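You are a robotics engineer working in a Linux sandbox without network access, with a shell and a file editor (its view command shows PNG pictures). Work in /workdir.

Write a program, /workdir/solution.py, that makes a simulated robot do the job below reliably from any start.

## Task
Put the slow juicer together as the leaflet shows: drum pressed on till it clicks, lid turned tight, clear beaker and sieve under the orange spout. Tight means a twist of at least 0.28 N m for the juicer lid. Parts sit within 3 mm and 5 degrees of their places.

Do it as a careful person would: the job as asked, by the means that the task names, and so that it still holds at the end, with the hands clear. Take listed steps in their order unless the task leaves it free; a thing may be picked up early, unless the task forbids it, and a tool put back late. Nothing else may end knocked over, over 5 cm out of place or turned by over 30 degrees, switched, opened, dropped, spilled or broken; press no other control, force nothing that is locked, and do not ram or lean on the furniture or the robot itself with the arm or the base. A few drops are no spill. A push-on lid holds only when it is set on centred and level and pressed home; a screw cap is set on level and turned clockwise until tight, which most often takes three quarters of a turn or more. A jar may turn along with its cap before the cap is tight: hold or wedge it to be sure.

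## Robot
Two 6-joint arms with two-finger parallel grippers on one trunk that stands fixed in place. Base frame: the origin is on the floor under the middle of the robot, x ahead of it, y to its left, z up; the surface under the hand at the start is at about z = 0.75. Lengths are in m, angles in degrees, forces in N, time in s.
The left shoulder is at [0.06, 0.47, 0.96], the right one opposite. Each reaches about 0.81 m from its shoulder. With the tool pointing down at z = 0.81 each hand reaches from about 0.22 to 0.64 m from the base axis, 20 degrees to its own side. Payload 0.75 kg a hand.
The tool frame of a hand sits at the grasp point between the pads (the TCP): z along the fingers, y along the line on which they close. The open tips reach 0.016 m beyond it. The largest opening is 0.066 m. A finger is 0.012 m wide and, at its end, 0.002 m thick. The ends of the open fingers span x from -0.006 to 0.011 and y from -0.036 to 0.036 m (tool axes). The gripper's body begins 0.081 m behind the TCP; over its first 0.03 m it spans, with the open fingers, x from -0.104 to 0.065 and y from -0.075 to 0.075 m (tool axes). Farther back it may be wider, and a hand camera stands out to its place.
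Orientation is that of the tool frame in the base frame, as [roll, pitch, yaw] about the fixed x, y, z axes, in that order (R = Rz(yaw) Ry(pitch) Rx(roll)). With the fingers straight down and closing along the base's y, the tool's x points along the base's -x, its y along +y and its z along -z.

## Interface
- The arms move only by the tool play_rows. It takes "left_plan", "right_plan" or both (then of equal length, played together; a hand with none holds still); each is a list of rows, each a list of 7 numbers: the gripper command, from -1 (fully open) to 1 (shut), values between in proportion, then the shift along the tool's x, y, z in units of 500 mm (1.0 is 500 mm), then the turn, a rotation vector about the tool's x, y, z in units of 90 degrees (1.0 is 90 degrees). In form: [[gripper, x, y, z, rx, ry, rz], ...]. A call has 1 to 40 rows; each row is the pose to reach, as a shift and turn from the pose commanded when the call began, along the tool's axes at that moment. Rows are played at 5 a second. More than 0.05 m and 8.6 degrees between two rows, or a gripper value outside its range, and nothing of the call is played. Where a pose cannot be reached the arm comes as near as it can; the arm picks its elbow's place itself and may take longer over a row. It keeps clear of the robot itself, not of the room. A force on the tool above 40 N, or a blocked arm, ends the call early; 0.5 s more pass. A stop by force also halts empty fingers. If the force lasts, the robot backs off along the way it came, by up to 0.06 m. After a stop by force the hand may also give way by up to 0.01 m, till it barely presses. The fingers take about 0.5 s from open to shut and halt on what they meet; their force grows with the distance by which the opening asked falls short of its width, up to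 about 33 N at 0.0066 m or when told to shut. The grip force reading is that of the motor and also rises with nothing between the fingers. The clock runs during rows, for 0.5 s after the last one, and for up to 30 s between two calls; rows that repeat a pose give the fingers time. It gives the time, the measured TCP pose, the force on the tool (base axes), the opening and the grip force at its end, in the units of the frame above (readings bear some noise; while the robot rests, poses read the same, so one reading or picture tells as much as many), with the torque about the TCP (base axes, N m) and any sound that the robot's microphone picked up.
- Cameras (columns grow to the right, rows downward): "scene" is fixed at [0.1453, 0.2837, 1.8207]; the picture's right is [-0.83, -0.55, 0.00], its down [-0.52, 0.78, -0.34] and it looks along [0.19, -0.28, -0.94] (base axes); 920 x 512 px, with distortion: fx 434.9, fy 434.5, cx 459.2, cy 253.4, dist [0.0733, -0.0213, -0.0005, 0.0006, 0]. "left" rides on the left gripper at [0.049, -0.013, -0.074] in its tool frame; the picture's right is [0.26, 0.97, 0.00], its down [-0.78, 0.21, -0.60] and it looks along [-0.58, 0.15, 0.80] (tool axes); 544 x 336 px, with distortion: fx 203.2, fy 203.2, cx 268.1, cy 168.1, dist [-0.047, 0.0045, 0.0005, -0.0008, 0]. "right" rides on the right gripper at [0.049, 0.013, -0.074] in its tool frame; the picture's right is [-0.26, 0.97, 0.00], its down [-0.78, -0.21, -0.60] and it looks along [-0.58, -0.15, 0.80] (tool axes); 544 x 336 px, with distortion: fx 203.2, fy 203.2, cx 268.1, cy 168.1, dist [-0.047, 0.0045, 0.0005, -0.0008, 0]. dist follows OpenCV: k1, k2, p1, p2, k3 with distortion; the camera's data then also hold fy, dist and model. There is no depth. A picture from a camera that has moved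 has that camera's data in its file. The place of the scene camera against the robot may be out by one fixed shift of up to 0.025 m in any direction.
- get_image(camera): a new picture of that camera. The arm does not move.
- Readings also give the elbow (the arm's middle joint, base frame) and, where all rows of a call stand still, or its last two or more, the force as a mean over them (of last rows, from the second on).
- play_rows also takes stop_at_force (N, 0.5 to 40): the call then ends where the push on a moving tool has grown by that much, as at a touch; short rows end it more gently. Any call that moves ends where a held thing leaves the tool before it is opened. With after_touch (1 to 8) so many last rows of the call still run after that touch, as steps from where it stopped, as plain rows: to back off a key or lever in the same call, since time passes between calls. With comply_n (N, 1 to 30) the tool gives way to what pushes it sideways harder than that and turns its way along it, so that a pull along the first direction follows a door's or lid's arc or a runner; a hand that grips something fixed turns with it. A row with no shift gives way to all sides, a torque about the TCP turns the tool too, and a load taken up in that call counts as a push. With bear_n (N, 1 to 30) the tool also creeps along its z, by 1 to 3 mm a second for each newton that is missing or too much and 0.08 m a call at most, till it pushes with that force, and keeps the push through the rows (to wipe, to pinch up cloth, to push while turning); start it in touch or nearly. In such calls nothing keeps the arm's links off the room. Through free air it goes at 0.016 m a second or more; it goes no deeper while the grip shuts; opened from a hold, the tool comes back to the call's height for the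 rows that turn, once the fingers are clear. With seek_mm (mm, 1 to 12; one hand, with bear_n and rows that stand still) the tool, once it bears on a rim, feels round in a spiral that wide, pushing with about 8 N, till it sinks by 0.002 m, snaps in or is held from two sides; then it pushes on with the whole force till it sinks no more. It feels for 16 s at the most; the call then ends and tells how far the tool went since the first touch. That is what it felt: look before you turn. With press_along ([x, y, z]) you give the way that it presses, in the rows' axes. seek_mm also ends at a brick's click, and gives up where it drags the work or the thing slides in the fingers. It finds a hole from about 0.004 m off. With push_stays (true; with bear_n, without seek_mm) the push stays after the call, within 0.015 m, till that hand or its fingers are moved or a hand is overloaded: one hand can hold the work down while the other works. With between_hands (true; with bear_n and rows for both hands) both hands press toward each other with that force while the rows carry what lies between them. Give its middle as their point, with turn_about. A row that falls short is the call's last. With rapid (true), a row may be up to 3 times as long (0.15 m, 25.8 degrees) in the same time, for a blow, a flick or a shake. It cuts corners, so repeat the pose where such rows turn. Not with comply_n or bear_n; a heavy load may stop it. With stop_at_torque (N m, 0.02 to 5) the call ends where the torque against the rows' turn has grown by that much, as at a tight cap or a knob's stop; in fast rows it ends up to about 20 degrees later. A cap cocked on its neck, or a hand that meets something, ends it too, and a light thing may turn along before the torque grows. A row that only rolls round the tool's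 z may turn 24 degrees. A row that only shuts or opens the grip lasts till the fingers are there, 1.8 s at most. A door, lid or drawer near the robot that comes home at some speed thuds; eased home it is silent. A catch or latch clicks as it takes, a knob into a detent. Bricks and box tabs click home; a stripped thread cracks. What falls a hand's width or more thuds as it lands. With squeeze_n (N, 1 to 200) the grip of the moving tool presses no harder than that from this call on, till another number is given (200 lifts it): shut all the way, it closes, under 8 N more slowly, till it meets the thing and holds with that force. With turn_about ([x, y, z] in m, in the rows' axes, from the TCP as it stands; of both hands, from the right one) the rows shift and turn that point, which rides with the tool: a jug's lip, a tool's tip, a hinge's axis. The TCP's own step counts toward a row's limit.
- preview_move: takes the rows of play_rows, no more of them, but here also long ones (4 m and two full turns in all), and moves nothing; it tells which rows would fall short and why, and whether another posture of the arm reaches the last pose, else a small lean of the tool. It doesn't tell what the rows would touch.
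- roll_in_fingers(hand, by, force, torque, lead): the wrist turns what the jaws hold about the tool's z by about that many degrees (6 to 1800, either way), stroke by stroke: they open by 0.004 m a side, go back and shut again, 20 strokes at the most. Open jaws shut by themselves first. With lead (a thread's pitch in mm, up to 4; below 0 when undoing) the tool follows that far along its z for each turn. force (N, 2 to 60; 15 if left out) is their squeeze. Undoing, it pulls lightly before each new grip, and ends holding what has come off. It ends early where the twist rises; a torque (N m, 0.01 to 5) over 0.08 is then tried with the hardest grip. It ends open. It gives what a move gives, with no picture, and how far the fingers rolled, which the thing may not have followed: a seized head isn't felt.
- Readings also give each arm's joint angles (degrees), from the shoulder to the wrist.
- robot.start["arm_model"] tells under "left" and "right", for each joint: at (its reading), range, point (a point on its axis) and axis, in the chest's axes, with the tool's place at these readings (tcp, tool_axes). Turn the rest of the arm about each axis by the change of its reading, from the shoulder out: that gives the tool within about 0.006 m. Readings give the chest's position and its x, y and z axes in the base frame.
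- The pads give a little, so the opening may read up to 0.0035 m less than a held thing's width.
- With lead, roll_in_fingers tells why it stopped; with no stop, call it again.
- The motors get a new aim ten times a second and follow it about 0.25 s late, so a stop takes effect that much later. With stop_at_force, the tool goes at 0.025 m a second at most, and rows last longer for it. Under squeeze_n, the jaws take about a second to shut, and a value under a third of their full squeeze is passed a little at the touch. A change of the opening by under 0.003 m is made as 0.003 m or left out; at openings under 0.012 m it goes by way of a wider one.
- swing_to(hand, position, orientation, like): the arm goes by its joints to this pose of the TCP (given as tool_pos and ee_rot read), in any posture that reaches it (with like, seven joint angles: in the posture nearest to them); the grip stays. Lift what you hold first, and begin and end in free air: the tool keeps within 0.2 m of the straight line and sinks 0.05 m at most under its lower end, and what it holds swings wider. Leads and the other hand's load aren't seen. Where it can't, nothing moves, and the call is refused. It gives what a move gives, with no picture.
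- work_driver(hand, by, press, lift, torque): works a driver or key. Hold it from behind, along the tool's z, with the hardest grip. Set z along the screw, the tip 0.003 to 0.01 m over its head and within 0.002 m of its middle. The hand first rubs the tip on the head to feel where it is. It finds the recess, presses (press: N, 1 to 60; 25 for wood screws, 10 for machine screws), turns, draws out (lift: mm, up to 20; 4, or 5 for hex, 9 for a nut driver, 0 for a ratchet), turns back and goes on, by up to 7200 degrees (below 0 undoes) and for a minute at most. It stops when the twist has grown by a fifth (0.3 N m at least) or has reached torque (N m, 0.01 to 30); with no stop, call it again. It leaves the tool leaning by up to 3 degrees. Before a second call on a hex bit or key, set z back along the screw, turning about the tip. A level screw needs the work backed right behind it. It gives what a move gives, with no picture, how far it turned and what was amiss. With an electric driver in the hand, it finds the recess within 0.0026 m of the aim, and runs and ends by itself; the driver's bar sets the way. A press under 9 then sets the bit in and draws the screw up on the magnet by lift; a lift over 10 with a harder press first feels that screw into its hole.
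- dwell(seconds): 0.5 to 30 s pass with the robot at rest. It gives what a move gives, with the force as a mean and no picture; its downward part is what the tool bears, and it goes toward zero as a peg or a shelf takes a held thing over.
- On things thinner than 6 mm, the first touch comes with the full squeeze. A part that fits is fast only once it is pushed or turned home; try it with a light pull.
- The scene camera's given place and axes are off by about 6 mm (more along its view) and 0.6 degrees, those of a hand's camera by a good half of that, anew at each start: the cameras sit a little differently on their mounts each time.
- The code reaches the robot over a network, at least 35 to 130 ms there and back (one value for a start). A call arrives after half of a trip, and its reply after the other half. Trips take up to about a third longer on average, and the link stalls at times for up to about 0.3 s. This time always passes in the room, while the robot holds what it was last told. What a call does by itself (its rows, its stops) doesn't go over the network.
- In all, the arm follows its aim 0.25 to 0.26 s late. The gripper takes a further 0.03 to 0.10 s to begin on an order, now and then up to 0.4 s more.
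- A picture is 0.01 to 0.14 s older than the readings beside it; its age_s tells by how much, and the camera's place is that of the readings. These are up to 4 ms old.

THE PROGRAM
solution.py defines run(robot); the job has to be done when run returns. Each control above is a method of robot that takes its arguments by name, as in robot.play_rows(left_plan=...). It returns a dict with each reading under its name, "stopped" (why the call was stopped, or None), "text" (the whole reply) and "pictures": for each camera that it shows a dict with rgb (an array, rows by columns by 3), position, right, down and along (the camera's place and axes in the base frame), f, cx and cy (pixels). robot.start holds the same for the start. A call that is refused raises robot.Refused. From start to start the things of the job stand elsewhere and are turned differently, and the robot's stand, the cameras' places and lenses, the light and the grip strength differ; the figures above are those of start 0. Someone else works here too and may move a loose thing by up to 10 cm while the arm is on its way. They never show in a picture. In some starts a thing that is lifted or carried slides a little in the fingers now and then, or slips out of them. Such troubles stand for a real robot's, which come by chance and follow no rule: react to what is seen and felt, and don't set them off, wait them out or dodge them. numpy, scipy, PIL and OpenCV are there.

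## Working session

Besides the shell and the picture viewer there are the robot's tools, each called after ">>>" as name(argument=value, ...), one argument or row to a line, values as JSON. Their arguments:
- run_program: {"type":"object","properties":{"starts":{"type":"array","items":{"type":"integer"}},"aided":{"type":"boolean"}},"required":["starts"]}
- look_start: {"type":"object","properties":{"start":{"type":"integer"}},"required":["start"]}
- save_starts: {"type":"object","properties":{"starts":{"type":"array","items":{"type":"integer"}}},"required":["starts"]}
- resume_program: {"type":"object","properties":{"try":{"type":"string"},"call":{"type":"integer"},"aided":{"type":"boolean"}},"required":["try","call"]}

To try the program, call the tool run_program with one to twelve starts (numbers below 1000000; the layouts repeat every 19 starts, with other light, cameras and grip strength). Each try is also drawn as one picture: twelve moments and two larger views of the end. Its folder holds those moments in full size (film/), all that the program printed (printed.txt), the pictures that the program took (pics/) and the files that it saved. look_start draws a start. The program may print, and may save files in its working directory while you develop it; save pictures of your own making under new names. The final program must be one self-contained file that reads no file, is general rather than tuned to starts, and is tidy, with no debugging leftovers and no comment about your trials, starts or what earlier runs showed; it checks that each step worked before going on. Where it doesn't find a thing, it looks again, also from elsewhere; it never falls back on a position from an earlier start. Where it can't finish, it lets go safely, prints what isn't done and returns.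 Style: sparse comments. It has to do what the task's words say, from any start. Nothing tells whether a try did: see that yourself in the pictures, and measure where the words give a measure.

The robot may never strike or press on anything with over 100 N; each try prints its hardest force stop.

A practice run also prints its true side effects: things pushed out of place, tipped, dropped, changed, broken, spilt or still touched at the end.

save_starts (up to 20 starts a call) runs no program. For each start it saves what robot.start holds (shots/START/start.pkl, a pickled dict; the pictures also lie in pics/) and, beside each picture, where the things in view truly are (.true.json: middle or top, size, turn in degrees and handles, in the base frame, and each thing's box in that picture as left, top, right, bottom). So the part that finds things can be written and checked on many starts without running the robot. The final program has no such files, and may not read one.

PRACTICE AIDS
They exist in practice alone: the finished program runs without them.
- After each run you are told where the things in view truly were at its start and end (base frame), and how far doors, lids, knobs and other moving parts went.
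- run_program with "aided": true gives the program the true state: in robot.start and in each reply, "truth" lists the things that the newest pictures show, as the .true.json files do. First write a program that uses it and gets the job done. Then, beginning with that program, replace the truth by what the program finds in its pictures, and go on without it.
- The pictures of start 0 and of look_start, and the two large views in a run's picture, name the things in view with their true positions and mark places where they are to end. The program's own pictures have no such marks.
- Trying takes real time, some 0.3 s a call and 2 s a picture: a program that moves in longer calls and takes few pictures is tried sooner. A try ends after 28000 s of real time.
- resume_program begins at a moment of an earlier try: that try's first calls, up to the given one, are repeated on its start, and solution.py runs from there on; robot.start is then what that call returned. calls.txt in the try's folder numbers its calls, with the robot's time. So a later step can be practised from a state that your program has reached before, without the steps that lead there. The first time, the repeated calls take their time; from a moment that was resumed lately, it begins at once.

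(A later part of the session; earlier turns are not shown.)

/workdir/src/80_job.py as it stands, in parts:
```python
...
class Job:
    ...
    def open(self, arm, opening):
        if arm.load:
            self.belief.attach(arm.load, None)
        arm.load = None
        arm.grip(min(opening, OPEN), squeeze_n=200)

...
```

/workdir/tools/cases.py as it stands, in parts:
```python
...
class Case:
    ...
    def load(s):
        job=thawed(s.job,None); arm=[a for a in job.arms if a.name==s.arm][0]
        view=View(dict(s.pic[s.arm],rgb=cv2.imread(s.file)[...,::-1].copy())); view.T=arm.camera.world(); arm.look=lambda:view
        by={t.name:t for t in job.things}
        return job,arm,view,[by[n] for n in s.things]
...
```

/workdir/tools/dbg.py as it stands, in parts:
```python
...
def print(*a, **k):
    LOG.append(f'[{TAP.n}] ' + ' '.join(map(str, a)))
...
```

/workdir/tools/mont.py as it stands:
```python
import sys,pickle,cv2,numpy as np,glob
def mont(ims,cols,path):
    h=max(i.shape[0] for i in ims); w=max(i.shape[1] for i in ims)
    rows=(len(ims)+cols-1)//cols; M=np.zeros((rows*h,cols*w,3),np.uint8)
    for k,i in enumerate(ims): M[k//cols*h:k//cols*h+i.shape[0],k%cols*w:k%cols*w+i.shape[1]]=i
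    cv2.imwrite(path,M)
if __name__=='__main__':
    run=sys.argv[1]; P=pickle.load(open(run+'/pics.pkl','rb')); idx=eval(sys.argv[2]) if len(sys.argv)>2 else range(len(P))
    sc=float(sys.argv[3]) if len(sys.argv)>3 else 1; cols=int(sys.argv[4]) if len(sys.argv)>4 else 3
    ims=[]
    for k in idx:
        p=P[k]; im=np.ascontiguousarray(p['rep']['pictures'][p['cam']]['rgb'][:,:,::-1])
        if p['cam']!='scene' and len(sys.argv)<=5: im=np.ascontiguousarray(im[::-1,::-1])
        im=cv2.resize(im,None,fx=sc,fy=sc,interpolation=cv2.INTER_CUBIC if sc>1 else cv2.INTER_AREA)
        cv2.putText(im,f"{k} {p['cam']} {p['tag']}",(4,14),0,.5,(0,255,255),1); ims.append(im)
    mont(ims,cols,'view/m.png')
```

```bash
cd /workdir; cat src/40* src/50*
```

```text
# ---------------------------------------------------------------- what is known, and how well

class Frame:
    """A pose T in its parent's axes, whose error is a block of the belief's covariance."""

    def __init__(self, belief, T, sigma, parent=None, shape=None):
        self.T, self.parent, self.shape = T, parent, shape
        self.columns = belief.add(self, sigma)

    def world(self):
        return self.parent.world() @ self.T if self.parent else self.T

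    def sway(self, size):
        """The twist of this frame about the origin for each unit of error."""
        J = self.parent.sway(size) if self.parent else np.zeros((6, size))
        J[:, self.columns] += adjoint(self.world())
        return J

    def correct(self, error):
        self.T = self.T @ step(error)


class Belief:
    """A Kalman filter over all frames, fed with the edges in pictures."""
    MODEL_ERROR = spread(.15, .15, .1, .1)

    def __init__(self):
        self.frames, self.P = [], np.zeros((0, 0))
        self.random = np.random.default_rng(0)

    def add(self, frame, sigma):
        columns = slice(len(self.P), len(self.P) + len(sigma))
        self.P = np.pad(self.P, (0, len(sigma)))
        self.P[columns, columns] = np.diag(np.square(sigma))
        self.frames.append(frame)
        return columns

    def loosen(self, frame, sigma, keep=1.0):
        self.P[frame.columns] *= keep
        self.P[:, frame.columns] *= keep
        self.P[frame.columns, frame.columns] += np.diag(np.square(sigma))

    def put(self, frame, T, sigma, parent=None):
        frame.T, frame.parent = T, parent
        self.loosen(frame, sigma, 0)

    def relative(self, frame, other):
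        """The error of a frame against another, in its own axes, for each unit of error."""
        size = len(self.P)
        return adjoint(inv(frame.world())) @ (frame.sway(size) - (other.sway(size) if other else 0))

    def attach(self, frame, parent):
        A = np.eye(len(self.P))
        A[frame.columns] = self.relative(frame, parent)
        self.P = A @ self.P @ A.T
        frame.T, frame.parent = inv(parent.world()) @ frame.world() if parent else frame.world(), parent

    def state(self):
        return self.P.copy(), [f.T for f in self.frames]

    def restore(self, state):
        self.P = state[0].copy()
        for frame, T in zip(self.frames, state[1]):
            frame.T = T

    def bodies(self):
        return [(f.shape, f.world()) for f in self.frames if f.shape and f.T is not None]

    def fit(self, view, camera, things, least=0.0):
        """Aligns the things' edges with the picture. Gives the share of each thing's edges that was found;
        learns nothing if the first thing's share is under least."""
        before = self.state()
        values, vectors = np.linalg.eigh(self.P)
        root = vectors * np.sqrt(np.maximum(values, 0))
        _, gains, ways = np.linalg.svd(np.vstack([self.relative(t, camera) for t in things]) @ root, full_matrices=False)
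        basis = root @ ways[gains > 2e-6].T
        rank = basis.shape[1]
        z = np.zeros(rank + 6 * len(things))
        for stage in range(4):
            view.T, bodies = camera.world(), self.bodies()
            traces = [view.trace(t.shape, t.world(), bodies) for t in things]
            owner = np.concatenate([np.full(len(trace[0]), k) for k, trace in enumerate(traces)])
            _, X, uv, normals, kinds, groups = (np.concatenate(column) for column in zip(*traces))
            if (owner == 0).sum() < 12:
                found = np.zeros(len(owner))
                break
            levers, D = view.lever(X, normals), np.zeros((len(X), len(z)))
            for k, thing in enumerate(things):
                own = levers[owner == k] @ adjoint(thing.world())
                D[owner == k, :rank] = own @ self.relative(thing, camera) @ basis
                D[owner == k, rank + 6 * k:rank + 6 * k + 6] = own * self.MODEL_ERROR
            width = np.percentile(norm(D, axis=1), 90) / (1, 4, np.inf, np.inf)[stage]
            places, strengths = view.marks(uv, normals, kinds, int(np.clip(3 * width + 3, 3, 60)))
            places += (D[:, :rank] @ z[:rank])[:, None]
            z, found = self.align(D, places, strengths, z, width, (1, .25, 0, 0)[stage])
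            member = np.unique(1000 * owner + groups)[:, None] == 1000 * owner + groups
            sums, weight = member @ (D * found[:, None]) * 2, 2 * member @ found + 1 / .25 ** 2
            information = np.eye(len(z)) + 2 * (D.T * found) @ D - (sums.T / weight) @ sums
            seen = nearest(places, strengths, D @ z, 1.0)[0]
            if stage > 1:
                z = np.linalg.solve(information, 2 * D.T @ (found * seen) - (sums.T / weight) @ (2 * member @ (found * seen)))
            self.restore(before)
            for frame in self.frames:
                if frame.T is not None:
                    frame.correct((basis @ z[:rank])[frame.columns])
        shares = [found[owner == k].sum() / max(20, (owner == k).sum()) for k in range(len(things))]
        if shares[0] > least:
            self.P = self.P - basis @ (np.eye(rank) - np.linalg.inv(information)[:rank, :rank]) @ basis.T
        else:
            self.restore(before)
        view.T = camera.world()
        return shares

    def align(self, D, places, strengths, start, width, scatter):
        """The errors, in standard deviations, that put most edge points on marks; tried from many starts."""
        Z = start[None]
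        if scatter and width > .7:
            Z = start + scatter * self.random.normal(size=(1200, len(start))) * self.random.uniform(.3, 1.4, (1200, 1))
            few = self.random.permutation(len(D))[:150]
            scores = nearest(places[few], strengths[few], Z @ D[few].T, max(1.2, width / 4))[1].sum(1)
            Z = np.vstack([start, Z[np.argsort(-scores)[:24]]])
        for blur in np.geomspace(max(1.2, width / 4), .9, 8):
            seen, found = nearest(places, strengths, Z @ D.T, blur)
            weighted = D.T * found[:, None] / blur ** 2
            Z = np.linalg.solve(np.eye(len(start)) + weighted @ D, weighted @ seen[..., None])[..., 0]
        found = nearest(places, strengths, Z @ D.T, 1.0)[1]
        best = np.argmax(found.sum(1) - (Z ** 2).sum(1) / 2)
        return Z[best], found[best]


def nearest(places, strengths, expected, blur):
    """For each edge point the mark that best fits the expected offset, and how well."""
    fits = strengths * np.exp(-.5 * ((places - expected[..., None]) / blur) ** 2)
    best = fits.argmax(-1)
    return places[np.arange(len(places)), best], np.take_along_axis(fits, best[..., None], -1)[..., 0]


# ---------------------------------------------------------------- arms

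UPPER, FORE, PALM = .3058, .3, .1997
CRANK = np.array([0, 11.23, -11.23, 0, 0, 0])
LIMITS = np.array([(-170, 170), (-88, 78), (-5, 160), (-165, 165), (-100, 120), (-165, 165)])
GIVE = np.array([.66, .24, .22, .8, 1.2, 2.3])  # degrees for each N m
OPEN = 66 * MM
PINCH = np.array([3.8, 0, 12]) * MM


class Trouble(Exception):
    """A step that did not work out."""


class Astray(Trouble):
    """The base is not where it was."""


def chain(q):
    """The tool's pose in the shoulder's axes, and each joint's twist."""
    T, twists = np.eye(4), []
    for angle, axis, length in zip(q, 'zyyzyz', (0, UPPER, FORE, 0, 0, PALM)):
        way = T[:3, 'xyz'.index(axis)]
        twists.append(np.r_[np.cross(T[:3, 3], way), way])
        R = turn(axis, angle)
        T = T @ pose(R[:, 2] * length, R)
    return T, np.array(twists).T


def solve(T, near):
    """The joint angles, nearest to near, that give the tool this pose; None out of reach."""
    wrist = T[:3, 3] - T[:3, 2] * PALM
    span = norm(wrist)
    if not .1 < span < UPPER + FORE - MM:
        return None
    heading, slope = bearing(wrist), np.arccos(wrist[2] / span) / DEG
    upper = slope - np.arccos((UPPER ** 2 + span ** 2 - FORE ** 2) / (2 * UPPER * span)) / DEG
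    fore = slope + np.arccos((FORE ** 2 + span ** 2 - UPPER ** 2) / (2 * FORE * span)) / DEG
    M = (turn('z', heading) @ turn('y', fore)).T @ T[:3, :3]
    options = [np.array([heading, upper, fore - upper, bearing(s * M[:2, 2]), s * np.arccos(np.clip(M[2, 2], -1, 1)) / DEG,
                         bearing(s * M[2, :2] * [-1, 1])]) for s in (1, -1)]
    return min(options, key=lambda q: norm(q - near))


def pointing(heading, tilt):
    """Tool axes with the fingers leaning from straight down toward a heading, the camera beneath them."""
    return turn('z', heading) @ turn('y', 180 - tilt)


class Joints(Frame):
    """The tool as the joint readings q place it; T holds the readings' offsets."""
    q = None

    def world(self):
        return self.parent.world() @ chain(self.q + self.T)[0]

    def sway(self, size):
        J = self.parent.sway(size)
        J[:, self.columns] += adjoint(self.parent.world()) @ chain(self.q + self.T)[1] * DEG
        return J

    def correct(self, error):
        self.T = self.T + error


class Lag:
    """How far the command has to lead each soft joint: a filter on its sag and its friction."""

    def __init__(self):
        self.x = np.array([(0, .3), (-.85, .6), (-.5, .42), (0, .18), (-.1, .22), (0, .3)])
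        self.doubt = np.array([(.06, .1), (.3, .2), (.25, .12), (.06, .05), (.12, .05), (.06, .06)])
        self.P = np.array([np.diag(d ** 2) for d in self.doubt])

    @staticmethod
    def terms(q, way):
        upper, fore = np.sin(q[1] * DEG), np.sin((q[1] + q[2]) * DEG)
        load = np.array([1, upper + .6 * fore + .05, .9 * fore + .1, 1, 1, 1])
        return np.c_[load, way * (.3 + .7 * abs(load))]

    def lead(self, q, way):
        return (self.terms(q, way) * self.x).sum(1)

    def age(self, degrees):
        self.P += np.array([np.diag(d ** 2) for d in self.doubt]) * min(.008 + degrees / 250, .3)

    def learn(self, q, way, error):
        for j, h in enumerate(self.terms(q, way)):
            if way[j]:
                gain = self.P[j] @ h / (h @ self.P[j] @ h + (.1, .15, .22, .25, .25, .25)[j] ** 2)
                self.x[j] += gain * np.clip(error[j], -1.5, 1.5)
                self.P[j] -= np.outer(gain, h @ self.P[j])
        self.x[:, 1] = np.clip(self.x[:, 1], 0, 1.6)


class Arm:
    SLACK = spread(.6, .6, .15, .15)
    REACH = .592

    def __init__(self, robot, belief, name):
        self.robot, self.belief, self.name = robot, belief, name
        self.side = 1 if name == 'left' else -1
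        start = robot.start
        self.shoulder = np.add(start['chest position'], start['arm_model'][name]['point'][1]).round(3)
        self.stand = Frame(belief, pose(self.shoulder), spread(3, 2, .6, .6))
        self.joints = Joints(belief, np.zeros(6), (1.5, 1.5, 1.5, 3.5, 3, 3.5), self.stand)
        self.hand = Frame(belief, np.eye(4), self.SLACK, self.joints)
        mount = inv(self.reading(start)) @ View(start['pictures'][name]).told
        self.camera = Frame(belief, mount, spread(2, 4, .22, .22), self.hand)
        self.fingers = [Frame(belief, np.eye(4), spread(.1, .1, .01, .01), self.hand, FINGERS[s]) for s in (1, -1)]
        self.signs = np.array([-self.side, 1, 1, -self.side, 1, -self.side])
        self.lag, self.opening, self.load, self.snaps = Lag(), OPEN, None, 0
        self.read(start)
        self.command, self.synced = self.joints.q, False

    def reading(self, reply):
        R = Rotation.from_euler('xyz', reply[self.name + '_ee_rot'], degrees=True).as_matrix()
        return pose(reply[self.name + '_tool_pos'], R)

    def read(self, reply):
        rough = np.delete(reply[self.name + '_joint angles'], 2) * self.signs + CRANK
        q = solve(shifted(self.reading(reply), -self.shoulder), rough)
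        q = rough if q is None or norm(q - rough) > 4 else q
        keep = 1.0 if self.joints.q is None else np.exp(-norm(q - self.joints.q) / 40)
        self.joints.q, self.hand.T = q, step(keep * gap(np.eye(4), self.hand.T))
        self.belief.loosen(self.hand, self.SLACK * np.sqrt(1 - keep ** 2), keep)
        self.width = reply[self.name + '_width']
        self.snaps += len(re.findall(r'heard:.*(snap|click)', reply['text']))
        self.force = np.array(reply[self.name + '_contact_force'])
        self.torque = np.array(reply[self.name + '_torque'])
        for finger, side in zip(self.fingers, (1, -1)):
            finger.T = pose((0, side * self.width / 2, 0))

    @property
    def pose(self):
        return self.hand.world()

    def heading(self, point):
        return bearing(point - self.shoulder)

    def angles(self, T, near=None):
        """The readings at which the hand truly has this pose; None where it cannot."""
        near = self.joints.q * [1, 1, 1, .3, 1, .3] if near is None else near
        q = solve(inv(self.stand.world()) @ T @ inv(self.hand.T), near + self.joints.T)
        if q is None:
            return None
        q = q - self.joints.T
        return q if (q > LIMITS[:, 0]).all() and (q < LIMITS[:, 1]).all() else None

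    def rest(self):
        return self.angles(pose([.26, self.side * .48, 1.1], pointing(0, 0)))

    def pose_at(self, q):
        return self.stand.world() @ chain(q + self.joints.T)[0] @ self.hand.T

    def within_reach(self, T):
        """The pose, drawn toward the shoulder as far as that is needed."""
        wrist = T[:3, 3] - T[:3, 2] * PALM - self.shoulder
        flat = np.hypot(*wrist[:2])
        return shifted(T, wrist * [1, 1, 0] * (min(np.sqrt(max(self.REACH ** 2 - wrist[2] ** 2, 0)), flat) / flat - 1))

    def jump(self, q):
        """Goes to joint readings by an absolute order, after which the command is known again."""
        q = q + self.lag.lead(q, 0)
        T = shifted(chain(q)[0], self.shoulder)
        self.read(self.robot.swing_to(
            hand=self.name, position=T[:3, 3].tolist(), like=np.insert((q - CRANK) * self.signs, 2, 0).tolist(),
            orientation=Rotation.from_matrix(T[:3, :3]).as_euler('xyz', degrees=True).tolist()))
        self.command, self.synced = q, True

    def play(self, commands, **options):
        """Plays joint commands as rows, split where they are too long. False if the call was cut short."""
        path = [self.command]
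        for q in commands:
            d = gap(chain(path[-1])[0], chain(q)[0])
            count = int(max(norm(d[:3]) / .036, norm(d[3:]) / DEG / 6, abs(q - path[-1]).max() / 9)) + 1
            path += list(np.linspace(path[-1], q, count + 1)[1:])
        grip = float(np.clip(1 - 2 * self.opening / OPEN, -1, 1))
        for k in range(1, len(path), 40):
            origin, part = chain(self.command)[0], path[k:k + 40]
            rows = [[grip, *(gap(origin, chain(q)[0]) / ([.5] * 3 + [np.pi / 2] * 3)).tolist()] for q in part]
            reply = self.robot.play_rows(**{self.name + '_plan': rows}, **options)
            self.read(reply)
            self.command = part[-1]
            cut = reply['stopped'] or 'now the measured' in reply['text'] or 'out of reach' in reply['text']
            if cut:
                self.command, self.synced = self.joints.q + self.lag.lead(self.joints.q, 0), False
            if self.load and ('left the tool' in reply['text'] or self.width < self.load.width - 10 * MM):
                self.load.lose()
                self.load = None
                raise Trouble('it slipped out of the fingers')
            if cut:
                return False
        return True

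    def follow(self, path, free=True, **options):
        """Goes through joint readings, leading each joint by what sag and friction hold it back."""
        start, end = self.joints.q, path[-1]
        moves = np.diff([start, *path], axis=0)
        ways = np.sign(moves) * (abs(moves) * len(path) > .04)
        commands = [q + self.lag.lead(q, way) for q, way in zip(path, ways)]
        done = self.play(commands + commands[-1:] * 2 + [end + self.lag.lead(end, 0)], **options)
        self.lag.age(norm((end - start)[:3]))
        if done and free and self.synced:
            self.lag.learn(end, ways[-1], end - self.joints.q)
        return done

    def glide(self, *goals, pace=.012, **options):
        """Moves the hand along straight lines, by pace a row."""
        path, T, q = [], self.pose, self.joints.q
        for goal in goals:
            d = gap(T, goal)
            count = int(max(norm(d[:3]), norm(d[3:]) * .2) / pace) + 1
            for share in np.arange(1, count + 1) / count:
                q = self.angles(T @ step(d * share), q)
                if q is None:
                    raise Trouble(f'the {self.name} arm cannot reach')
                path.append(q)
            T = goal
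        return self.follow(path, **options)

    def settle(self, goal, within=.6 * MM, tries=4):
        for _ in range(tries):
            miss = goal[:3, 3] - self.pose[:3, 3]
            if norm(miss * [1, 1, .5]) < within:
                break
            self.glide(goal, pace=.004)

    def push(self, force, q, rows=8, **options):
        """Leads the joints beyond the readings q by as much as makes the hand exert this force."""
        T, twists = chain(q)
        end = q + self.lag.lead(q, 0) + GIVE * (twists.T @ np.r_[force, np.cross(T[:3, 3], force)])
        return self.play([*np.linspace(self.command, end, rows + 1)[1:], end, end], **options)

    def grip(self, opening, rows=4, **options):
        self.opening = opening
        self.play([self.command] * rows, **options)

    def look(self):
        view = View(self.robot.get_image(camera=self.name)['pictures'][self.name])
        view.T = self.camera.world()
        return view
```

```bash
cd /workdir; cat src/60* src/70* src/75*; grep -nE "survey|SOUGHT|not where|Black" runs/037_start62/log.txt | cut -c1-260; cat runs/037_start62/printed.txt | head -30
```

```text
# ---------------------------------------------------------------- keeping clear

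def hand_cloud(opening):
    """Points on the fingers and on the gripper's body, in the tool's axes."""
    tip, knee = box((-2, 9), (0, 2), (16,)), np.array([(-13, 4, -24), (-13, 19, -24), (17.5, 4, -24), (17.5, 19, -24)])
    root = box((-32, 28), (8, 28), (-55,))
    blade = np.vstack([np.linspace(tip, knee, 6), np.linspace(knee, root, 4)]).reshape(-1, 3) + [0, opening / MM / 2, 0]
    body = np.vstack([box(np.linspace(-104, 65, 8), np.linspace(-75, 75, 7), (-81,)),
                      box((-104, 65), np.linspace(-75, 75, 5), (-111, -150))])
    return np.vstack([blade, blade * [1, -1, 1], body]) * MM


def gaps(points, posts):
    """The least distance of the points from each upright post (x, y, radius, top)."""
    aside = norm(points[:, None, :2] - posts[:, :2], axis=2) - posts[:, 2]
    above = points[:, 2:] - posts[:, 3]
    return np.where((aside > 0) & (above > 0), np.hypot(aside, above), np.maximum(aside, above)).min(0)


def crowding(points, posts, margin):
    return (np.maximum(1 - gaps(points, posts) / margin, 0) ** 2).sum()


def strain(q):
    """How awkward a posture is: stretched, folded, or with the wrist near a limit or straight."""
    if q is None:
        return np.inf
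    over = np.array([(44 - q[2]) / 14, (q[2] - 138) / 12, (22 - abs(q[4])) / 12, (abs(q[3]) - 85) / 30,
                     (q[4] - 100) / 12, (-15 - q[4]) / 40, (abs(q[5]) - 120) / 25, (-50 - q[1]) / 20])
    return (np.maximum(over, 0) ** 2).sum()


# ---------------------------------------------------------------- finding things anywhere

# Mean and spread of the logarithms of brightness, of red against green and of blue against both; the table is 0.
COLOURS = {'teal': ((-.6, -.3, .11), (.7, .08, .07)), 'orange': ((-.65, .39, -.88), (.5, .12, .22)),
           'green': ((-.95, -.46, -.31), (.5, .15, .14)), 'brown': ((-1, .35, -.45), (.4, .12, .16)),
           'cream': ((-.5, .04, -.14), (.4, .05, .06)), 'steel': ((-.95, 0, -.04), (.45, .05, .05)),
           'dark': ((-1.35, -.02, -.01), (.42, .08, .08)), 'black': ((-2.4, 0, .02), (.7, .09, .09)),
           'glass': ((-.4, -.09, .03), (.3, .09, .06)), 'ivory': ((-.2, .02, -.08), (.45, .05, .07))}
WAYS = 8


def patch(colour, r, z, at=(0, 0)):
    """Points of a thing that show this colour."""
    a = np.arange(10) * 36 * DEG
    return WAYS + list(COLOURS).index(colour), np.c_[at[0] + r * np.cos(a), at[1] + r * np.sin(a), z + 0 * a] * MM


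def grid(low, high, z, pitch=3 * MM):
    return box(np.arange(low[0], high[0], pitch), np.arange(low[1], high[1], pitch), [z])


class Chart:
    """A view, as one layer for each direction of edges and one for each colour; blind where bodies are in the way."""

    def __init__(self, view, bodies=()):
        self.view = view
        gx, gy = (cv2.Sobel(view.image, -1, *order) / 8 for order in ((1, 0), (0, 1)))
        layers, (v, u) = [], np.indices(gx.shape[:2], np.float32)
        way = np.arctan2(2 * (gx * gy).sum(2), (gx * gx - gy * gy).sum(2)) / 2
        rise = np.sqrt((gx * gx + gy * gy).sum(2))
        beside = np.maximum(*(cv2.remap(rise, u + s * np.cos(way), v + s * np.sin(way), cv2.INTER_LINEAR) for s in (1, -1)))
        power = (rise / (25 + view.image[..., 0]) ** .7) ** 2
        strength = np.where(rise >= beside, power / (power + .13 ** 2), 0)
        for k in range(WAYS):
            layer = (strength * np.cos(way - k * np.pi / WAYS) ** 10).astype(np.float32)
            layers.append(cv2.GaussianBlur(cv2.dilate(layer, np.ones((3, 3))), (0, 0), .6))
        rgb = cv2.GaussianBlur(view.rgb.astype(np.float32), (0, 0), 1) + 8
        low, high = np.percentile(rgb.sum(2), (80, 95))
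        white = np.median(rgb[(rgb.sum(2) >= low) & (rgb.sum(2) <= high)], axis=0)
        tints = np.log(rgb / white) @ np.array([[1 / 3, 1, -.5], [1 / 3, -1, -.5], [1 / 3, 0, 1]])
        layers += [np.exp(-(((tints - mean) / sigma) ** 2).sum(2) / 4) for mean, sigma in COLOURS.values()]
        blind, eye = np.zeros(u[::4, ::4].size, bool), view.T[:3, 3]
        far = eye + view.rays(np.c_[u[::4, ::4].ravel(), v[::4, ::4].ravel()])
        for body, place in bodies:
            blind |= body.hides(apply(inv(place), eye), apply(inv(place), far))
        blind = cv2.dilate(blind.reshape(u[::4, ::4].shape).astype(np.uint8), np.ones((3, 3)))
        self.sight = 1 - cv2.resize(blind, u.shape[::-1])
        self.sight[[0, -1]] = self.sight[:, [0, -1]] = 0
        self.layers = np.array(layers, np.float32) * self.sight

    def read(self, X, layer):
        """For each row of points, the sum of a layer over them and how many of them are in sight."""
        u, v = np.moveaxis(np.clip(self.view.project(X).round(), 0, self.view.size - 1).astype(int), -1, 0)
        return np.array([self.layers[layer, v, u].sum(-1), self.sight[v, u].sum(-1)])


def candidates(charts, thing, places, turns, count=4):
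    """The best few (score, pose) of a thing among these places and turns: sifted by colour, ranked by edges too."""
    colours = np.ones((len(turns), len(places)))
    for R, colour in zip(turns, colours):
        for layer, points in thing.patches:
            live = colour > .3
            found, seen = sum(chart.read(places[live, None] + points @ R.T, layer) for chart in charts)
            colour[live] *= ((found + .6) / (seen + 2)) ** (1 / len(thing.patches))
    best = np.argsort(-colours, axis=None)[:8000]
    ways, spots = np.unravel_index(best[colours.flat[best] > .33], colours.shape)
    cells = np.unique(np.c_[ways, places[spots] // .04], axis=0, return_inverse=True)[1].ravel()
    scores = np.zeros(len(spots))
    for cell in np.unique(cells):
        own, sums = cells == cell, 0
        T = pose(places[spots[own]].mean(0), turns[ways[own][0]])
        for chart in charts:
            _, X, _, normals, _, _ = chart.view.trace(thing.shape, T, [(thing.shape, T)], 6)
            layer = (np.arctan2(normals[:, 1], normals[:, 0]) / np.pi * WAYS).round().astype(int) % WAYS
            sums = sums + chart.read(X + (places[spots[own]] - T[:3, 3])[:, None], layer)
        scores[own] = sums[0] / (sums[1] + 15) * colours[ways[own], spots[own]] ** .5
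    result = []
    while len(result) < count and scores.any():
        k = scores.argmax()
        result.append((scores[k], pose(places[spots[k]], turns[ways[k]])))
        scores[norm(places[spots] - places[spots[k]], axis=1) < .025] = 0
    return result


# ---------------------------------------------------------------- the juicer (sizes in mm)

class Thing(Frame):
    """A frame with a shape, patches of colour, and upright posts (x, y, radius, top) that enclose it."""

    def __init__(self, belief, name, shape, patches, posts):
        super().__init__(belief, None, np.zeros(6), None, shape)
        self.name, self.patches, self.bulk = name, patches, np.array(posts, float) * MM
        self.height = self.bulk[:, 3].max()

    @property
    def place(self):
        return self.world()[:3, 3]

    def posts(self):
        tops = apply(self.world(), self.bulk[:, [0, 1, 3]])
        return np.c_[tops[:, :2], self.bulk[:, 2], tops[:, 2]]

    def cloud(self):
        a = np.arange(12) * 30 * DEG
        return np.array([(x + r * c, y + r * s, z) for x, y, r, top in self.bulk for z in (0, top)
                         for c, s in zip(np.cos(a), np.sin(a))])


class Part(Thing):
    """A part with its seat on its host. It meets the host at entry above the seat, the fit is close from gate on,
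    and it comes down to rest; it is let go drop above that. It is held at height hold,
    across its middle or by a wall that lies reach from it. A true sighting shows the share plain of its edges."""

    def __init__(self, belief, name, shape, patches, posts, host, seat, entry, gate, hold, width, plain,
                 reach=0, rest=0, tilts=(20, 45), squeeze=200, keyed=False, drop=-3):
        super().__init__(belief, name, shape, patches, posts)
        self.host, self.seat, self.tilts, self.squeeze = host, np.array(seat) * MM, tilts, squeeze
        self.entry, self.gate, self.rest, self.drop = entry * MM, gate * MM, rest * MM, drop * MM
        self.hold, self.width, self.reach = hold * MM, width * MM, reach * MM
        self.opening = min(self.width + 20 * MM, OPEN)
        self.plain, self.keyed, self.fitted = plain, keyed, False
        self.own_shape, self.last, self.heading = shape, None, None

    def goal(self, above=0.0):
        return self.host.world() @ pose(self.seat + above * UP)

    def offset(self):
        """How far it is beside its seat, how far above it, and how much it leans."""
        D = inv(self.goal()) @ self.world()
        return norm(D[:2, 3]), D[2, 3], lean(D)

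    def sits(self):
        aside, above, leaning = self.offset()
        return aside < 2.4 * MM and abs(above - self.rest / 2) < 2.7 * MM + self.rest / 2 and leaning < 3.5

    def by_seat(self):
        """Whether it is, or last was, over its seat."""
        spot = self.last if self.T is None else self.place
        return spot is not None and norm((spot - self.goal()[:3, 3])[:2]) < .05

    def lose(self):
        self.last, self.T, self.shape = self.place, None, self.own_shape

    def grasp(self, T, heading, tilt, side):
        R = pointing(heading, tilt)
        return pose(apply(T, self.hold * UP) + side * self.reach * R[:, 1] - R @ PINCH, R)


def juicer(b):
    """The trays, the base, and the parts in the leaflet's order."""
    trays = [Thing(b, side + ' tray', TRAY, [patch('teal', 97, 6, (0, y)) for y in (45, -45)], [(0, 0, 1, 10)])
             for side in ('left', 'right')]
    base = Thing(b, 'base', BASE, [patch('ivory', 25, 85), patch('dark', 20, 11, (0, 105)), patch('dark', 20, 11, (0, -105))],
                 [(0, 0, 54, 110), (0, 0, 7, 127), (0, 90, 60, 17), (0, -90, 60, 17)])
    clear = Part(b, 'clear beaker', CLEAR, [patch('glass', 18, 40)], [(0, 0, 30, 64)],
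                 base, (0, 94, 12), entry=5, gate=5, hold=44, width=59, plain=.37, drop=1)
    black = Part(b, 'black beaker', BLACK, [patch('black', 18, 50)], [(0, 0, 30, 64)],
                 base, (0, -94, 12), entry=5, gate=5, hold=44, width=58, plain=.52, drop=1)
    sieve = Part(b, 'sieve', SIEVE, [patch('steel', 26, 24)], [(0, 0, 30, 31)],
                 clear, (0, 0, 42), entry=22, gate=10, hold=27.5, width=58, plain=.53, drop=10.5)
    drum = Part(b, 'drum', DRUM, [patch('dark', 6, 10, (0, -62)), patch('orange', 2, 9, (0, 81)), patch('glass', 28, 25)],
                [(0, 0, 43, 50), (0, -55, 16, 20), (0, -72, 16, 20), (0, 55, 9, 17), (0, 77, 9, 17)],
                base, (0, 0, 100), entry=26, gate=10, hold=36, width=2.5, plain=.42, reach=41.8, rest=1, keyed=True)
    seal = Part(b, 'seal', SEAL, [patch('orange', 13.5, 7)], [(0, 0, 17, 10)],
                drum, (0, 0, 5), entry=36, gate=21, hold=7.5, width=32, plain=.66, tilts=(5, 40), squeeze=2.5, drop=2.5)
    cage = Part(b, 'cage', CAGE, [patch('green', 36, 50)], [(0, 0, 38, 55)],
                drum, (0, 0, 5), entry=45, gate=8, hold=51, width=3, plain=.58, reach=36, drop=2.5)
    strainer = Part(b, 'strainer', STRAINER, [patch('dark', 31, 60)], [(0, 0, 33, 65)],
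                    drum, (0, 0, 5), entry=55, gate=10, hold=60.5, width=3.5, plain=.55, reach=31, drop=2.5)
    auger = Part(b, 'auger', AUGER, [patch('brown', 10, 32)], [(0, 0, 22, 45), (0, 0, 8, 68)],
                 drum, (0, 0, 15), entry=55, gate=11, hold=62, width=13.5, plain=.52, tilts=(20, 50))
    lid = Part(b, 'lid', LID, [patch('glass', 30, 25)], [(0, 0, 47, 38), (0, 0, 23, 85)],
               drum, (0, 0, 40), entry=42, gate=10, hold=66, width=46, plain=.41, rest=3, tilts=(35, 55))
    cone = Part(b, 'feed cone', CONE, [patch('cream', 25, 22)], [(0, 0, 31, 34)],
                lid, (0, 0, 72), entry=13, gate=13, hold=30, width=61, plain=.55, tilts=(35, 55), squeeze=9)
    pusher = Part(b, 'pusher', PUSHER, [patch('dark', 9, 40)], [(0, 0, 21, 45), (0, 0, 14, 71)],
                  cone, (0, 0, -23), entry=57, gate=38, hold=60, width=27, plain=.52, tilts=(30, 60))
    return trays, base, [clear, black, sieve, drum, seal, cage, strainer, auger, lid, cone, pusher]
15:[23]   survey: missing [] clear 0.50 0.31 0.27; black 0.66 0.33 0.19; sieve 0.60 0.28 0.19; drum 0.59 0.23 0.16; seal 0.57 0.21; cage 0.59 0.12 0.10; strai 0.61 0.26 0.26; auger 0.41 0.08 0.07; lid 0.58 0.29 0.21; feed  0.75; pushe 0.56 0.38 0.26
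122:[101] Black beaker: it is not where it was.
131:[108]   survey: missing [] black 0.64 0.31 0.19
132:[108]   SOUGHT black beaker [492.7, -385.8, 754.0] 0 true ([0.482, -0.388, 0.786], [0.754, 0.818], -90.0, 0)
[101] Black beaker: it is not where it was.
[438] The lid is tight: 0.89 N m after 96 degrees.
[510] The juicer is put together.
```

```bash
cd /workdir; sed -n 108,140p runs/037_start62/log.txt | cut -c1-240; ls runs/037_start62 | head -30
```

```text
[94]     watch clear beaker belief [0.4, -0.7, 1.6] 0.1 true [1.5, 0.5, 2.0] 0 yaw -27.0
[94]   lowered clear beaker belief [0.4, -0.7, 1.6] 0.1 true [1.5, 0.5, 2.0] 0 yaw -27.0
[96]      move l 9 by [-11.9, 12.6, 46.7] miss [-0.6, -0.9, -0.4] F [0.4, -0.2, -0.6] w 66.0 
[98]    fit clear  0.67 d1.0; base 0.68 d0.7
[98]    fit clear  0.67 d1.1; base 0.67 d0.7
[98]    fit clear  0.67 d1.1; base 0.68 d0.7
[98]   SEATED clear beaker belief [0.0, -0.2, -0.5] 0.2 true [0.5, 0.6, 0.0] 0 yaw -27.0
[98] == [98] before black beaker  cpu 34
[98]   choose black beaker left [inf, 20.0, 0.0, -130.0, -60.0]
[98]   choose black beaker right [0.0, 20.0, 0.0, 10.0, 60.0]
[99]      move l 18 by [-143.8, 349.8, 232.2] miss [-0.3, 0.1, 2.6] F [1.6, -1.2, 2.3] w 66.0 
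[100]      move r 12 by [219.6, 58.8, -222.0] miss [-0.6, 0.2, -0.3] F [-0.6, 1.1, -2.2] w 66.0 
[101]    fit black  0.29 d8.1
[101]    fit black  0.29 d11.1
[101] Black beaker: it is not where it was.
[102]      move r 10 by [-9.5, -2.0, 58.1] miss [0.3, -0.2, 0.9] F [2.7, 0.6, 1.1] w 66.0 
[102]   recovered
[103]      move r 6 by [5.9, 12.8, 54.2] miss [0.1, 0.9, 1.3] F [-6.5, -1.0, -2.2] w 66.0 
[104]    fit right  0.76 d1.5
[105]      move r 6 by [-52.4, -35.4, -56.2] miss [-1.1, -1.3, 0.1] F [-1.5, 0.3, -1.4] w 66.0 
[106]    fit right  0.49 d1.1
[107]      move r 12 by [7.4, 25.4, -4.2] miss [1.1, -0.3, -0.6] F [-1.7, -0.4, -1.5] w 66.0 
[108]    fit right  0.61 d1.4
[108]   survey: missing [] black 0.64 0.31 0.19
[108]   SOUGHT black beaker [492.7, -385.8, 754.0] 0 true ([0.482, -0.388, 0.786], [0.754, 0.818], -90.0, 0)
[108]   choose black beaker left [inf, 20.0, 0.0, -130.0, -60.0]
[108]   choose black beaker right [0.2, 20.0, 0.0, 40.0, 60.0]
[109]      move r 3 by [41.4, 16.8, -51.4] miss [-0.9, -0.4, -1.0] F [-1.7, 0.2, -0.5] w 66.0 
[110]    fit black  0.81 d2.7
[110]    fit black  0.81 d2.7
[111]      move r 4 by [8.7, 9.3, -33.6] miss [-0.5, 0.1, 0.4] F [-3.5, 0.4, -0.5] w 66.0 
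[112]    fit black  0.79 d0.7
[112]    fit black  0.78 d0.7
calls.txt
cases.pkl
film
film.png
log.txt
pics
printed.txt
solution.py
state_134_before_sieve.bin
state_165_before_drum.bin
state_207_before_seal.bin
state_23_found.bin
state_250_before_cage.bin
state_289_before_strainer.bin
state_333_before_auger.bin
state_371_before_lid.bin
state_438_before_feed_cone.bin
state_470_before_pusher.bin
state_67_before_clear_beaker.bin
state_98_before_black_beaker.bin
tape.pkl
```

```bash
cd /workdir; cat tools/dbg.py; cat tools/x10.py; cat tools/x11.py; cat tools/build.py
```

```text
# ================================================================ development hooks
import pickle, time, traceback, base64, zlib
np.set_printoptions(precision=3, suppress=True, linewidth=200)
NAMES = {'slow juicer base': 'base', 'green wiper cage': 'cage', 'clear juice beaker': 'clear beaker', 'froth sieve': 'sieve', 'orange seal': 'seal', 'cone strainer': 'strainer', 'black pulp beaker': 'black beaker', 'brown auger': 'auger', 'cream feed cone': 'feed cone', 'black pusher': 'pusher', 'juicing drum': 'drum', 'juicer lid': 'lid', 'left juicer tray': 'left tray', 'right juicer tray': 'right tray'}
KEYS = ('time_s', 'left_', 'right_', 'left j', 'right j', 'chest')
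TAP = None
class Tap:
    """records every call"""
    def __init__(s, robot):
        global TAP; TAP = s
        s.robot, s.start, s.Refused, s.calls, s.truth, s.first, s.log, s.fresh = robot, robot.start, robot.Refused, [], {}, 0, [], set()
        s.note(robot.start)
    @property
    def n(s): return s.first + len(s.calls)
    def note(s, r):
        if r.get('truth'): s.fresh = set()
        for t in r.get('truth') or []:
            if t['name'] in NAMES: s.truth[NAMES[t['name']]] = t; s.fresh.add(NAMES[t['name']])
    def __getattr__(s, name):
        def call(**kw):
            r = getattr(s.robot, name)(**kw); s.note(r)
            s.calls.append((name, kw, {k: v for k, v in r.items() if k != 'pictures' and k != 'text'}, {c: {k: v for k, v in p.items() if k != 'rgb'} for c, p in (r.get('pictures') or {}).items()}))
            if name != 'get_image':
                odd = [l for l in r['text'].split('\n') if l and not l.startswith(KEYS) and not l.startswith(('truth', 'stops so far'))]
                if odd or r['stopped']: print('   call', s.n, 'says', r['stopped'], '|', ' '.join(odd)[:400])
            return r
        return call
    def tp(s, name):
        t = s.truth[name]
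        return pose([*t['centre'][:2], t['foot_top_z'][0]], turn('z', t['yaw'] + 90))
    def tell(s, name):
        t = s.truth.get(name)
        return t and (t['centre'], t['foot_top_z'], t['yaw'], t['tilt'])
    def dump(s):
        start = {k: v for k, v in s.start.items() if k != 'pictures'}
        pickle.dump((start, s.first, s.calls, s.log), open('tape.pkl', 'wb'))
def mm(v): return (np.asarray(v) * 1000).round(1).tolist()
def frozen(job):
    keep = job.robot
    job.robot = None
    for a in job.arms: a.robot = None
    class P(pickle.Pickler):
        def persistent_id(s, o):
            if isinstance(o, Shape) and (o in FINGERS.values() or any(v is o for v in globals().values())): return next((k for k, v in globals().items() if v is o), None) or ('F1' if o is FINGERS[1] else 'F-1')
            if isinstance(o, type) and globals().get(o.__name__) is o and o.__module__ == Job.__module__: return 'class ' + o.__name__
    import io
    f = io.BytesIO(); P(f).dump(job)
    job.robot = keep
    for a in job.arms: a.robot = keep
    return zlib.compress(f.getvalue())
def thawed(data, robot):
    import io
    class U(pickle.Unpickler):
        def persistent_load(s, k): return FINGERS[int(k[1:])] if k in ('F1', 'F-1') else globals()[k.replace('class ', '')]
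    job = U(io.BytesIO(zlib.decompress(data))).load(); job.robot = robot
    for a in job.arms: a.robot = robot
    t, b, p = juicer(Belief())
    for old, new in zip(job.things, [*t, b, *p]):
        for k, v in vars(new).items():
            if not hasattr(old, k) or k not in ('T', 'parent', 'columns', 'fitted', 'last', 'heading', 'host', 'shape', 'bearer'): setattr(old, k, v)
    return job
def checkpoint(job, tag):
    open(f'state_{TAP.n}_{tag.replace(" ", "_")}.bin', 'wb').write(frozen(job)); print(f'== [{TAP.n}] {tag}  cpu {time.process_time():.0f}')
import builtins
LOG = []
def print(*a, **k):
    LOG.append(f'[{TAP.n}] ' + ' '.join(map(str, a)))
_fit = Belief.fit
def fit(self, view, camera, things, least=0.0):
    before = [inv(camera.world()) @ t.world() for t in things]
    out = _fit(self, view, camera, things, least)
    names = [getattr(t, 'name', 'finger') for t in things]
    TAP.log.append(('fit', getattr(view, 'n', None), names, out, camera.world(), [(getattr(f, 'name', None) or ('F1' if f.shape is FINGERS[1] else 'F-1'), f.world()) for f in self.frames if f.shape and f.T is not None]))
    if names[0] != 'finger': print('   fit', '; '.join(f'{n[:6]} {s:.2f} d{norm((inv(camera.world()) @ t.world())[:3, 3] - B[:3, 3]) * 1000:.1f}' for n, s, t, B in zip(names, out, things, before) if s > 0 or n == names[0]))
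    return out
Belief.fit = fit
_look = Arm.look
def look(self):
    v = _look(self); v.n = TAP.n; TAP.log.append(('look', v.n, self.name, self.joints.q, self.width, {k: TAP.truth[k] for k in TAP.fresh})); return v
Arm.look = look
_follow = Arm.follow
def follow(self, path, free=True, **o):
    q0 = self.joints.q; x = self.lag.x.copy(); r = _follow(self, path, free, **o)
    miss = chain(self.joints.q)[0][:3, 3] - chain(path[-1])[0][:3, 3]
    TAP.log.append(('move', TAP.n, self.name, q0, np.array(path), self.joints.q, x, free, self.force, self.load and self.load.name))
    p = self.load; off = ' off ' + str(mm(gap(p.goal(), p.world())[:3])) if p and p.offset()[0] < .01 else ''
    print('     move', self.name[0], len(path), 'by', mm(chain(path[-1])[0][:3, 3] - chain(q0)[0][:3, 3]), 'miss', mm(miss), 'F', self.force.tolist(), 'w', mm(self.width), off)
    return r
Arm.follow = follow
_play = Arm.play
def play(self, commands, **o):
    r = _play(self, commands, **o)
    if sys._getframe(1).f_code.co_name in ('push', 'stroke', 'pull'): print('     play', self.name[0], sys._getframe(1).f_code.co_name, mm(self.pose[:3, 3]), 'F', self.force.tolist(), 'T', self.torque.tolist(), 'w', mm(self.width))
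    return r
Arm.play = play
def rel(job, part):
    t = TAP
    if part.T is None: return part.name + ' unknown'
    s = f'{part.name} belief {mm(gap(part.goal(), part.world())[:3])} {part.offset()[2]:.1f}'
    if part.name in t.fresh and 'base' in t.truth:
        seat = sum(p.seat for p in [part] + [h for h in (part.host, getattr(part.host, 'host', 0), getattr(getattr(part.host, 'host', 0), 'host', 0)) if isinstance(h, Part)])
        s += f" true {mm(apply(inv(t.tp('base')), t.tp(part.name)[:3, 3]) - seat)} {t.truth[part.name]['tilt']} yaw {t.truth[part.name]['yaw'] - t.truth['base']['yaw']}"
    return s
def wrap(name, after=None, before=None):
    f = getattr(Job, name)
    def g(job, *a, **k):
        if before: before(job, *a)
        r = f(job, *a, **k)
        if after: after(job, r, *a)
        return r
    setattr(Job, name, g)
wrap('choose', lambda job, r, arm, part: print('  choose', part.name, arm.name, np.round(r, 1).tolist()))
wrap('seated', lambda job, r, arm, part, *a: print('  SEATED' if r else '  NOT SEATED', rel(job, part)))
wrap('lower', lambda job, r, arm, part: print('  lowered', rel(job, part)))
wrap('watch', lambda job, r, arm, *o: print('    watch', rel(job, arm.load)))
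wrap('close', lambda job, r, arm, part: print('  held', mm(arm.width)))
wrap('adopt', lambda job, r, found: print('  survey: missing', [p.name for p in job.missing()], '; '.join(p.name[:5] + ' ' + ' '.join('%.2f' % f[0] for f in sorted(found, key=first, reverse=True) if f[1] is p)[:14] for p in job.parts if any(f[1] is p for f in found))))
wrap('view_base', lambda job, r, *a: print('  base at', job.base.place, round(bearing(job.base.world()[:3, 0]), 1), TAP.tell('base')))
wrap('seek', lambda job, r, part: print('  SOUGHT', part.name, mm(part.place), round(lean(part.world())), 'true', TAP.tell(part.name)))
wrap('locate', lambda job, r, t: print('  LOCATED', t.name, mm(t.place), round(bearing(t.world()[:3, 0]), 1), TAP.tell(t.name)))
wrap('recover', lambda job, r, t: print('  recovered'))
CASES = []
_see = Job.see
def see(job, arm, thing, *a, **k):
    amid = k.get('amid') or (len(a) > 2 and a[2])
    CASES.append(dict(n=TAP.n + 1, who=sys._getframe(1).f_code.co_name, arm=arm.name, things=[t.name for t in [thing] + [t for t in job.assembly() if amid and t is not thing]], args=a, kw=k, job=frozen(job)))
    r = _see(job, arm, thing, *a, **k); CASES[-1]['truth'] = {k: TAP.truth[k] for k in TAP.fresh}
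    return r
Job.see = see
wrap('mount', None, lambda job, part: checkpoint(job, 'before ' + part.name))
wrap('bring_base', None, lambda job: checkpoint(job, 'found'))
import sys
STATE = None
_run = run
def resume(job, tag):
    if tag == 'found': job.bring_base()
    for part in job.parts:
        if not part.fitted: job.mount(part)
    job.withdraw()
def run(robot):
    tap = Tap(robot)
    try:
        if STATE: tap.first = STATE[0]; resume(thawed(base64.b64decode(STATE[1]), tap), STATE[2])
        else: _run(tap)
    except Exception: print('CRASH', traceback.format_exc())
    tap.dump(); pickle.dump(CASES, open('cases.pkl', 'wb')); open('log.txt', 'w').write('\n'.join(LOG) + '\n')
    builtins.print('\n'.join(l[:200] for l in LOG if not l.split('] ', 1)[1].startswith((' ', '=='))))

SHIFT = {'cage': ('lower', (.05, .04)), 'strainer': ('seated', (-.02, -.06)), 'lid': ('lower', (.0, .06)), 'pusher': ('lower', (.04, -.03))}
def corrupt(name):
    f = getattr(Job, name)
    def g(job, arm, part, *a):
        if SHIFT.get(part.name, (0,))[0] == name:
            d = SHIFT.pop(part.name)[1]; job.base.T = job.base.T @ pose([*d, 0], turn('z', 8)); print('CORRUPTED', part.name, d)
        return f(job, arm, part, *a)
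    setattr(Job, name, g)
corrupt('lower'); corrupt('seated')
_cand = candidates
def candidates(charts, thing, *a):
    r = _cand(charts, thing, *a)
    if thing.name == 'base': print('scene base', [(round(s, 2), mm(T[:2, 3]), round(bearing(T[:3, 0]))) for s, T in r])
    return r

_cand = candidates
def candidates(charts, thing, *a):
    r = _cand(charts, thing, *a)
    if not isinstance(thing, Part): print('   cands', thing.name, [(float(round(s, 2)), mm(T[:2, 3]), round(bearing(T[:3, 0]))) for s, T in r])
    return r
def bring_base(job):
    for a in job.arms: job.view_base(a)
    raise Trouble('end of test')
Job.bring_base = bring_base
Job.withdraw = lambda job: None
"""build.py [dbg xN] [RUN:CALL]"""
import glob,sys,base64
src=''.join(open(f).read() for f in sorted(glob.glob('/workdir/src/*.py')))
for extra in sys.argv[1:]:
    if ':' in extra:
        run,call=extra.split(':'); f=glob.glob(f'/workdir/runs/{run}*/state_{call}_*.bin')[0]; print(f)
        src+=f'\nSTATE = ({call}, {base64.b64encode(open(f,"rb").read())!r}, {f.split("_")[-1][:-4]!r})\n'
    else: src+='\n'+open('/workdir/tools/'+extra+'.py').read()
compile(src,'solution.py','exec'); open('/workdir/solution.py','w').write(src); print(len(src.split('\n')),'lines')
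```

```bash
cd /workdir; cat tools/pm.py; python3 - <<'E'
import pickle,numpy as np
np.set_printoptions(precision=3,suppress=True)
s,f,calls,log=pickle.load(open('runs/037_start62/tape.pkl','rb'))
for e in log:
    if e[0]=='look' and e[1]<112 and 'black beaker' in e[5]: print(e[1],e[5]['black beaker']['centre'])
for e in log:
    if e[0]=='fit' and e[1] in (28,101,110): print(e[1],[(n,T[:3,3]) for n,T in e[5] if n=='black beaker'])
E
```

```text
"""pm.py RUN "calls" scale cols [crop x0,y0,x1,y1]: montage of a run's pictures"""
import cv2,glob,sys,numpy as np
sys.path.insert(0,'/workdir/tools')
from mont import mont
def rundir(r): return glob.glob(f'/workdir/runs/{r}*')[0]
def picfiles(run):
    calls=[int(l.split()[0]) for l in open(run+'/calls.txt') if 'get_image' in l]
    fs=sorted([f for f in glob.glob(run+'/pics/*.png') if not f.split('/')[-1].startswith('000')],key=lambda f:int(f.split('/')[-1].split('_')[0]))
    return dict(zip(calls[::-1],fs[::-1]))
if __name__=='__main__':
  run=rundir(sys.argv[1]); ims=[]; F=picfiles(run)
  sc=float(sys.argv[3]) if len(sys.argv)>3 else 1; cols=int(sys.argv[4]) if len(sys.argv)>4 else 3
  for k in eval(sys.argv[2]):
    if k in F:
        f=F[k]; im=cv2.imread(f)
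        if 'scene' not in f: im=im[::-1,::-1].copy()
        if len(sys.argv)>5: x0,y0,x1,y1=eval(sys.argv[5]); im=im[y0:y1,x0:x1]
        im=(255*(im/255.)**.8).astype(np.uint8)
        im=cv2.resize(im,None,fx=sc,fy=sc,interpolation=cv2.INTER_CUBIC if sc>1 else cv2.INTER_AREA); cv2.putText(im,f'{k} '+f.split('_')[-1][:-4],(4,14),0,.5,(0,255,255),1); ims.append(im)
  mont(ims,cols,'/workdir/view/m.png')
12 [0.496, -0.415, 0.786]
14 [0.496, -0.415, 0.786]
16 [0.496, -0.415, 0.786]
19 [0.496, -0.415, 0.786]
21 [0.496, -0.415, 0.786]
23 [0.496, -0.415, 0.786]
26 [0.496, -0.415, 0.786]
28 [0.496, -0.415, 0.786]
30 [0.496, -0.415, 0.786]
37 [0.496, -0.415, 0.786]
39 [0.496, -0.415, 0.786]
41 [0.496, -0.415, 0.786]
43 [0.496, -0.415, 0.786]
45 [0.496, -0.415, 0.786]
47 [0.496, -0.415, 0.786]
49 [0.496, -0.415, 0.786]
51 [0.496, -0.415, 0.786]
53 [0.496, -0.415, 0.786]
55 [0.496, -0.415, 0.786]
60 [0.496, -0.415, 0.786]
62 [0.496, -0.415, 0.786]
65 [0.496, -0.415, 0.786]
67 [0.496, -0.415, 0.786]
70 [0.496, -0.415, 0.786]
72 [0.496, -0.415, 0.786]
82 [0.496, -0.415, 0.786]
84 [0.496, -0.415, 0.786]
89 [0.496, -0.415, 0.786]
94 [0.496, -0.415, 0.786]
98 [0.496, -0.415, 0.786]
101 [0.482, -0.388, 0.786]
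104 [0.482, -0.388, 0.786]
106 [0.482, -0.388, 0.786]
108 [0.482, -0.388, 0.786]
110 [0.482, -0.388, 0.786]
28 [('black beaker', array([ 0.503, -0.407,  0.754]))]
28 [('black beaker', array([ 0.503, -0.407,  0.754]))]
101 [('black beaker', array([ 0.499, -0.413,  0.754]))]
101 [('black beaker', array([ 0.496, -0.413,  0.754]))]
110 [('black beaker', array([ 0.491, -0.386,  0.755]))]
110 [('black beaker', array([ 0.491, -0.386,  0.755]))]
```

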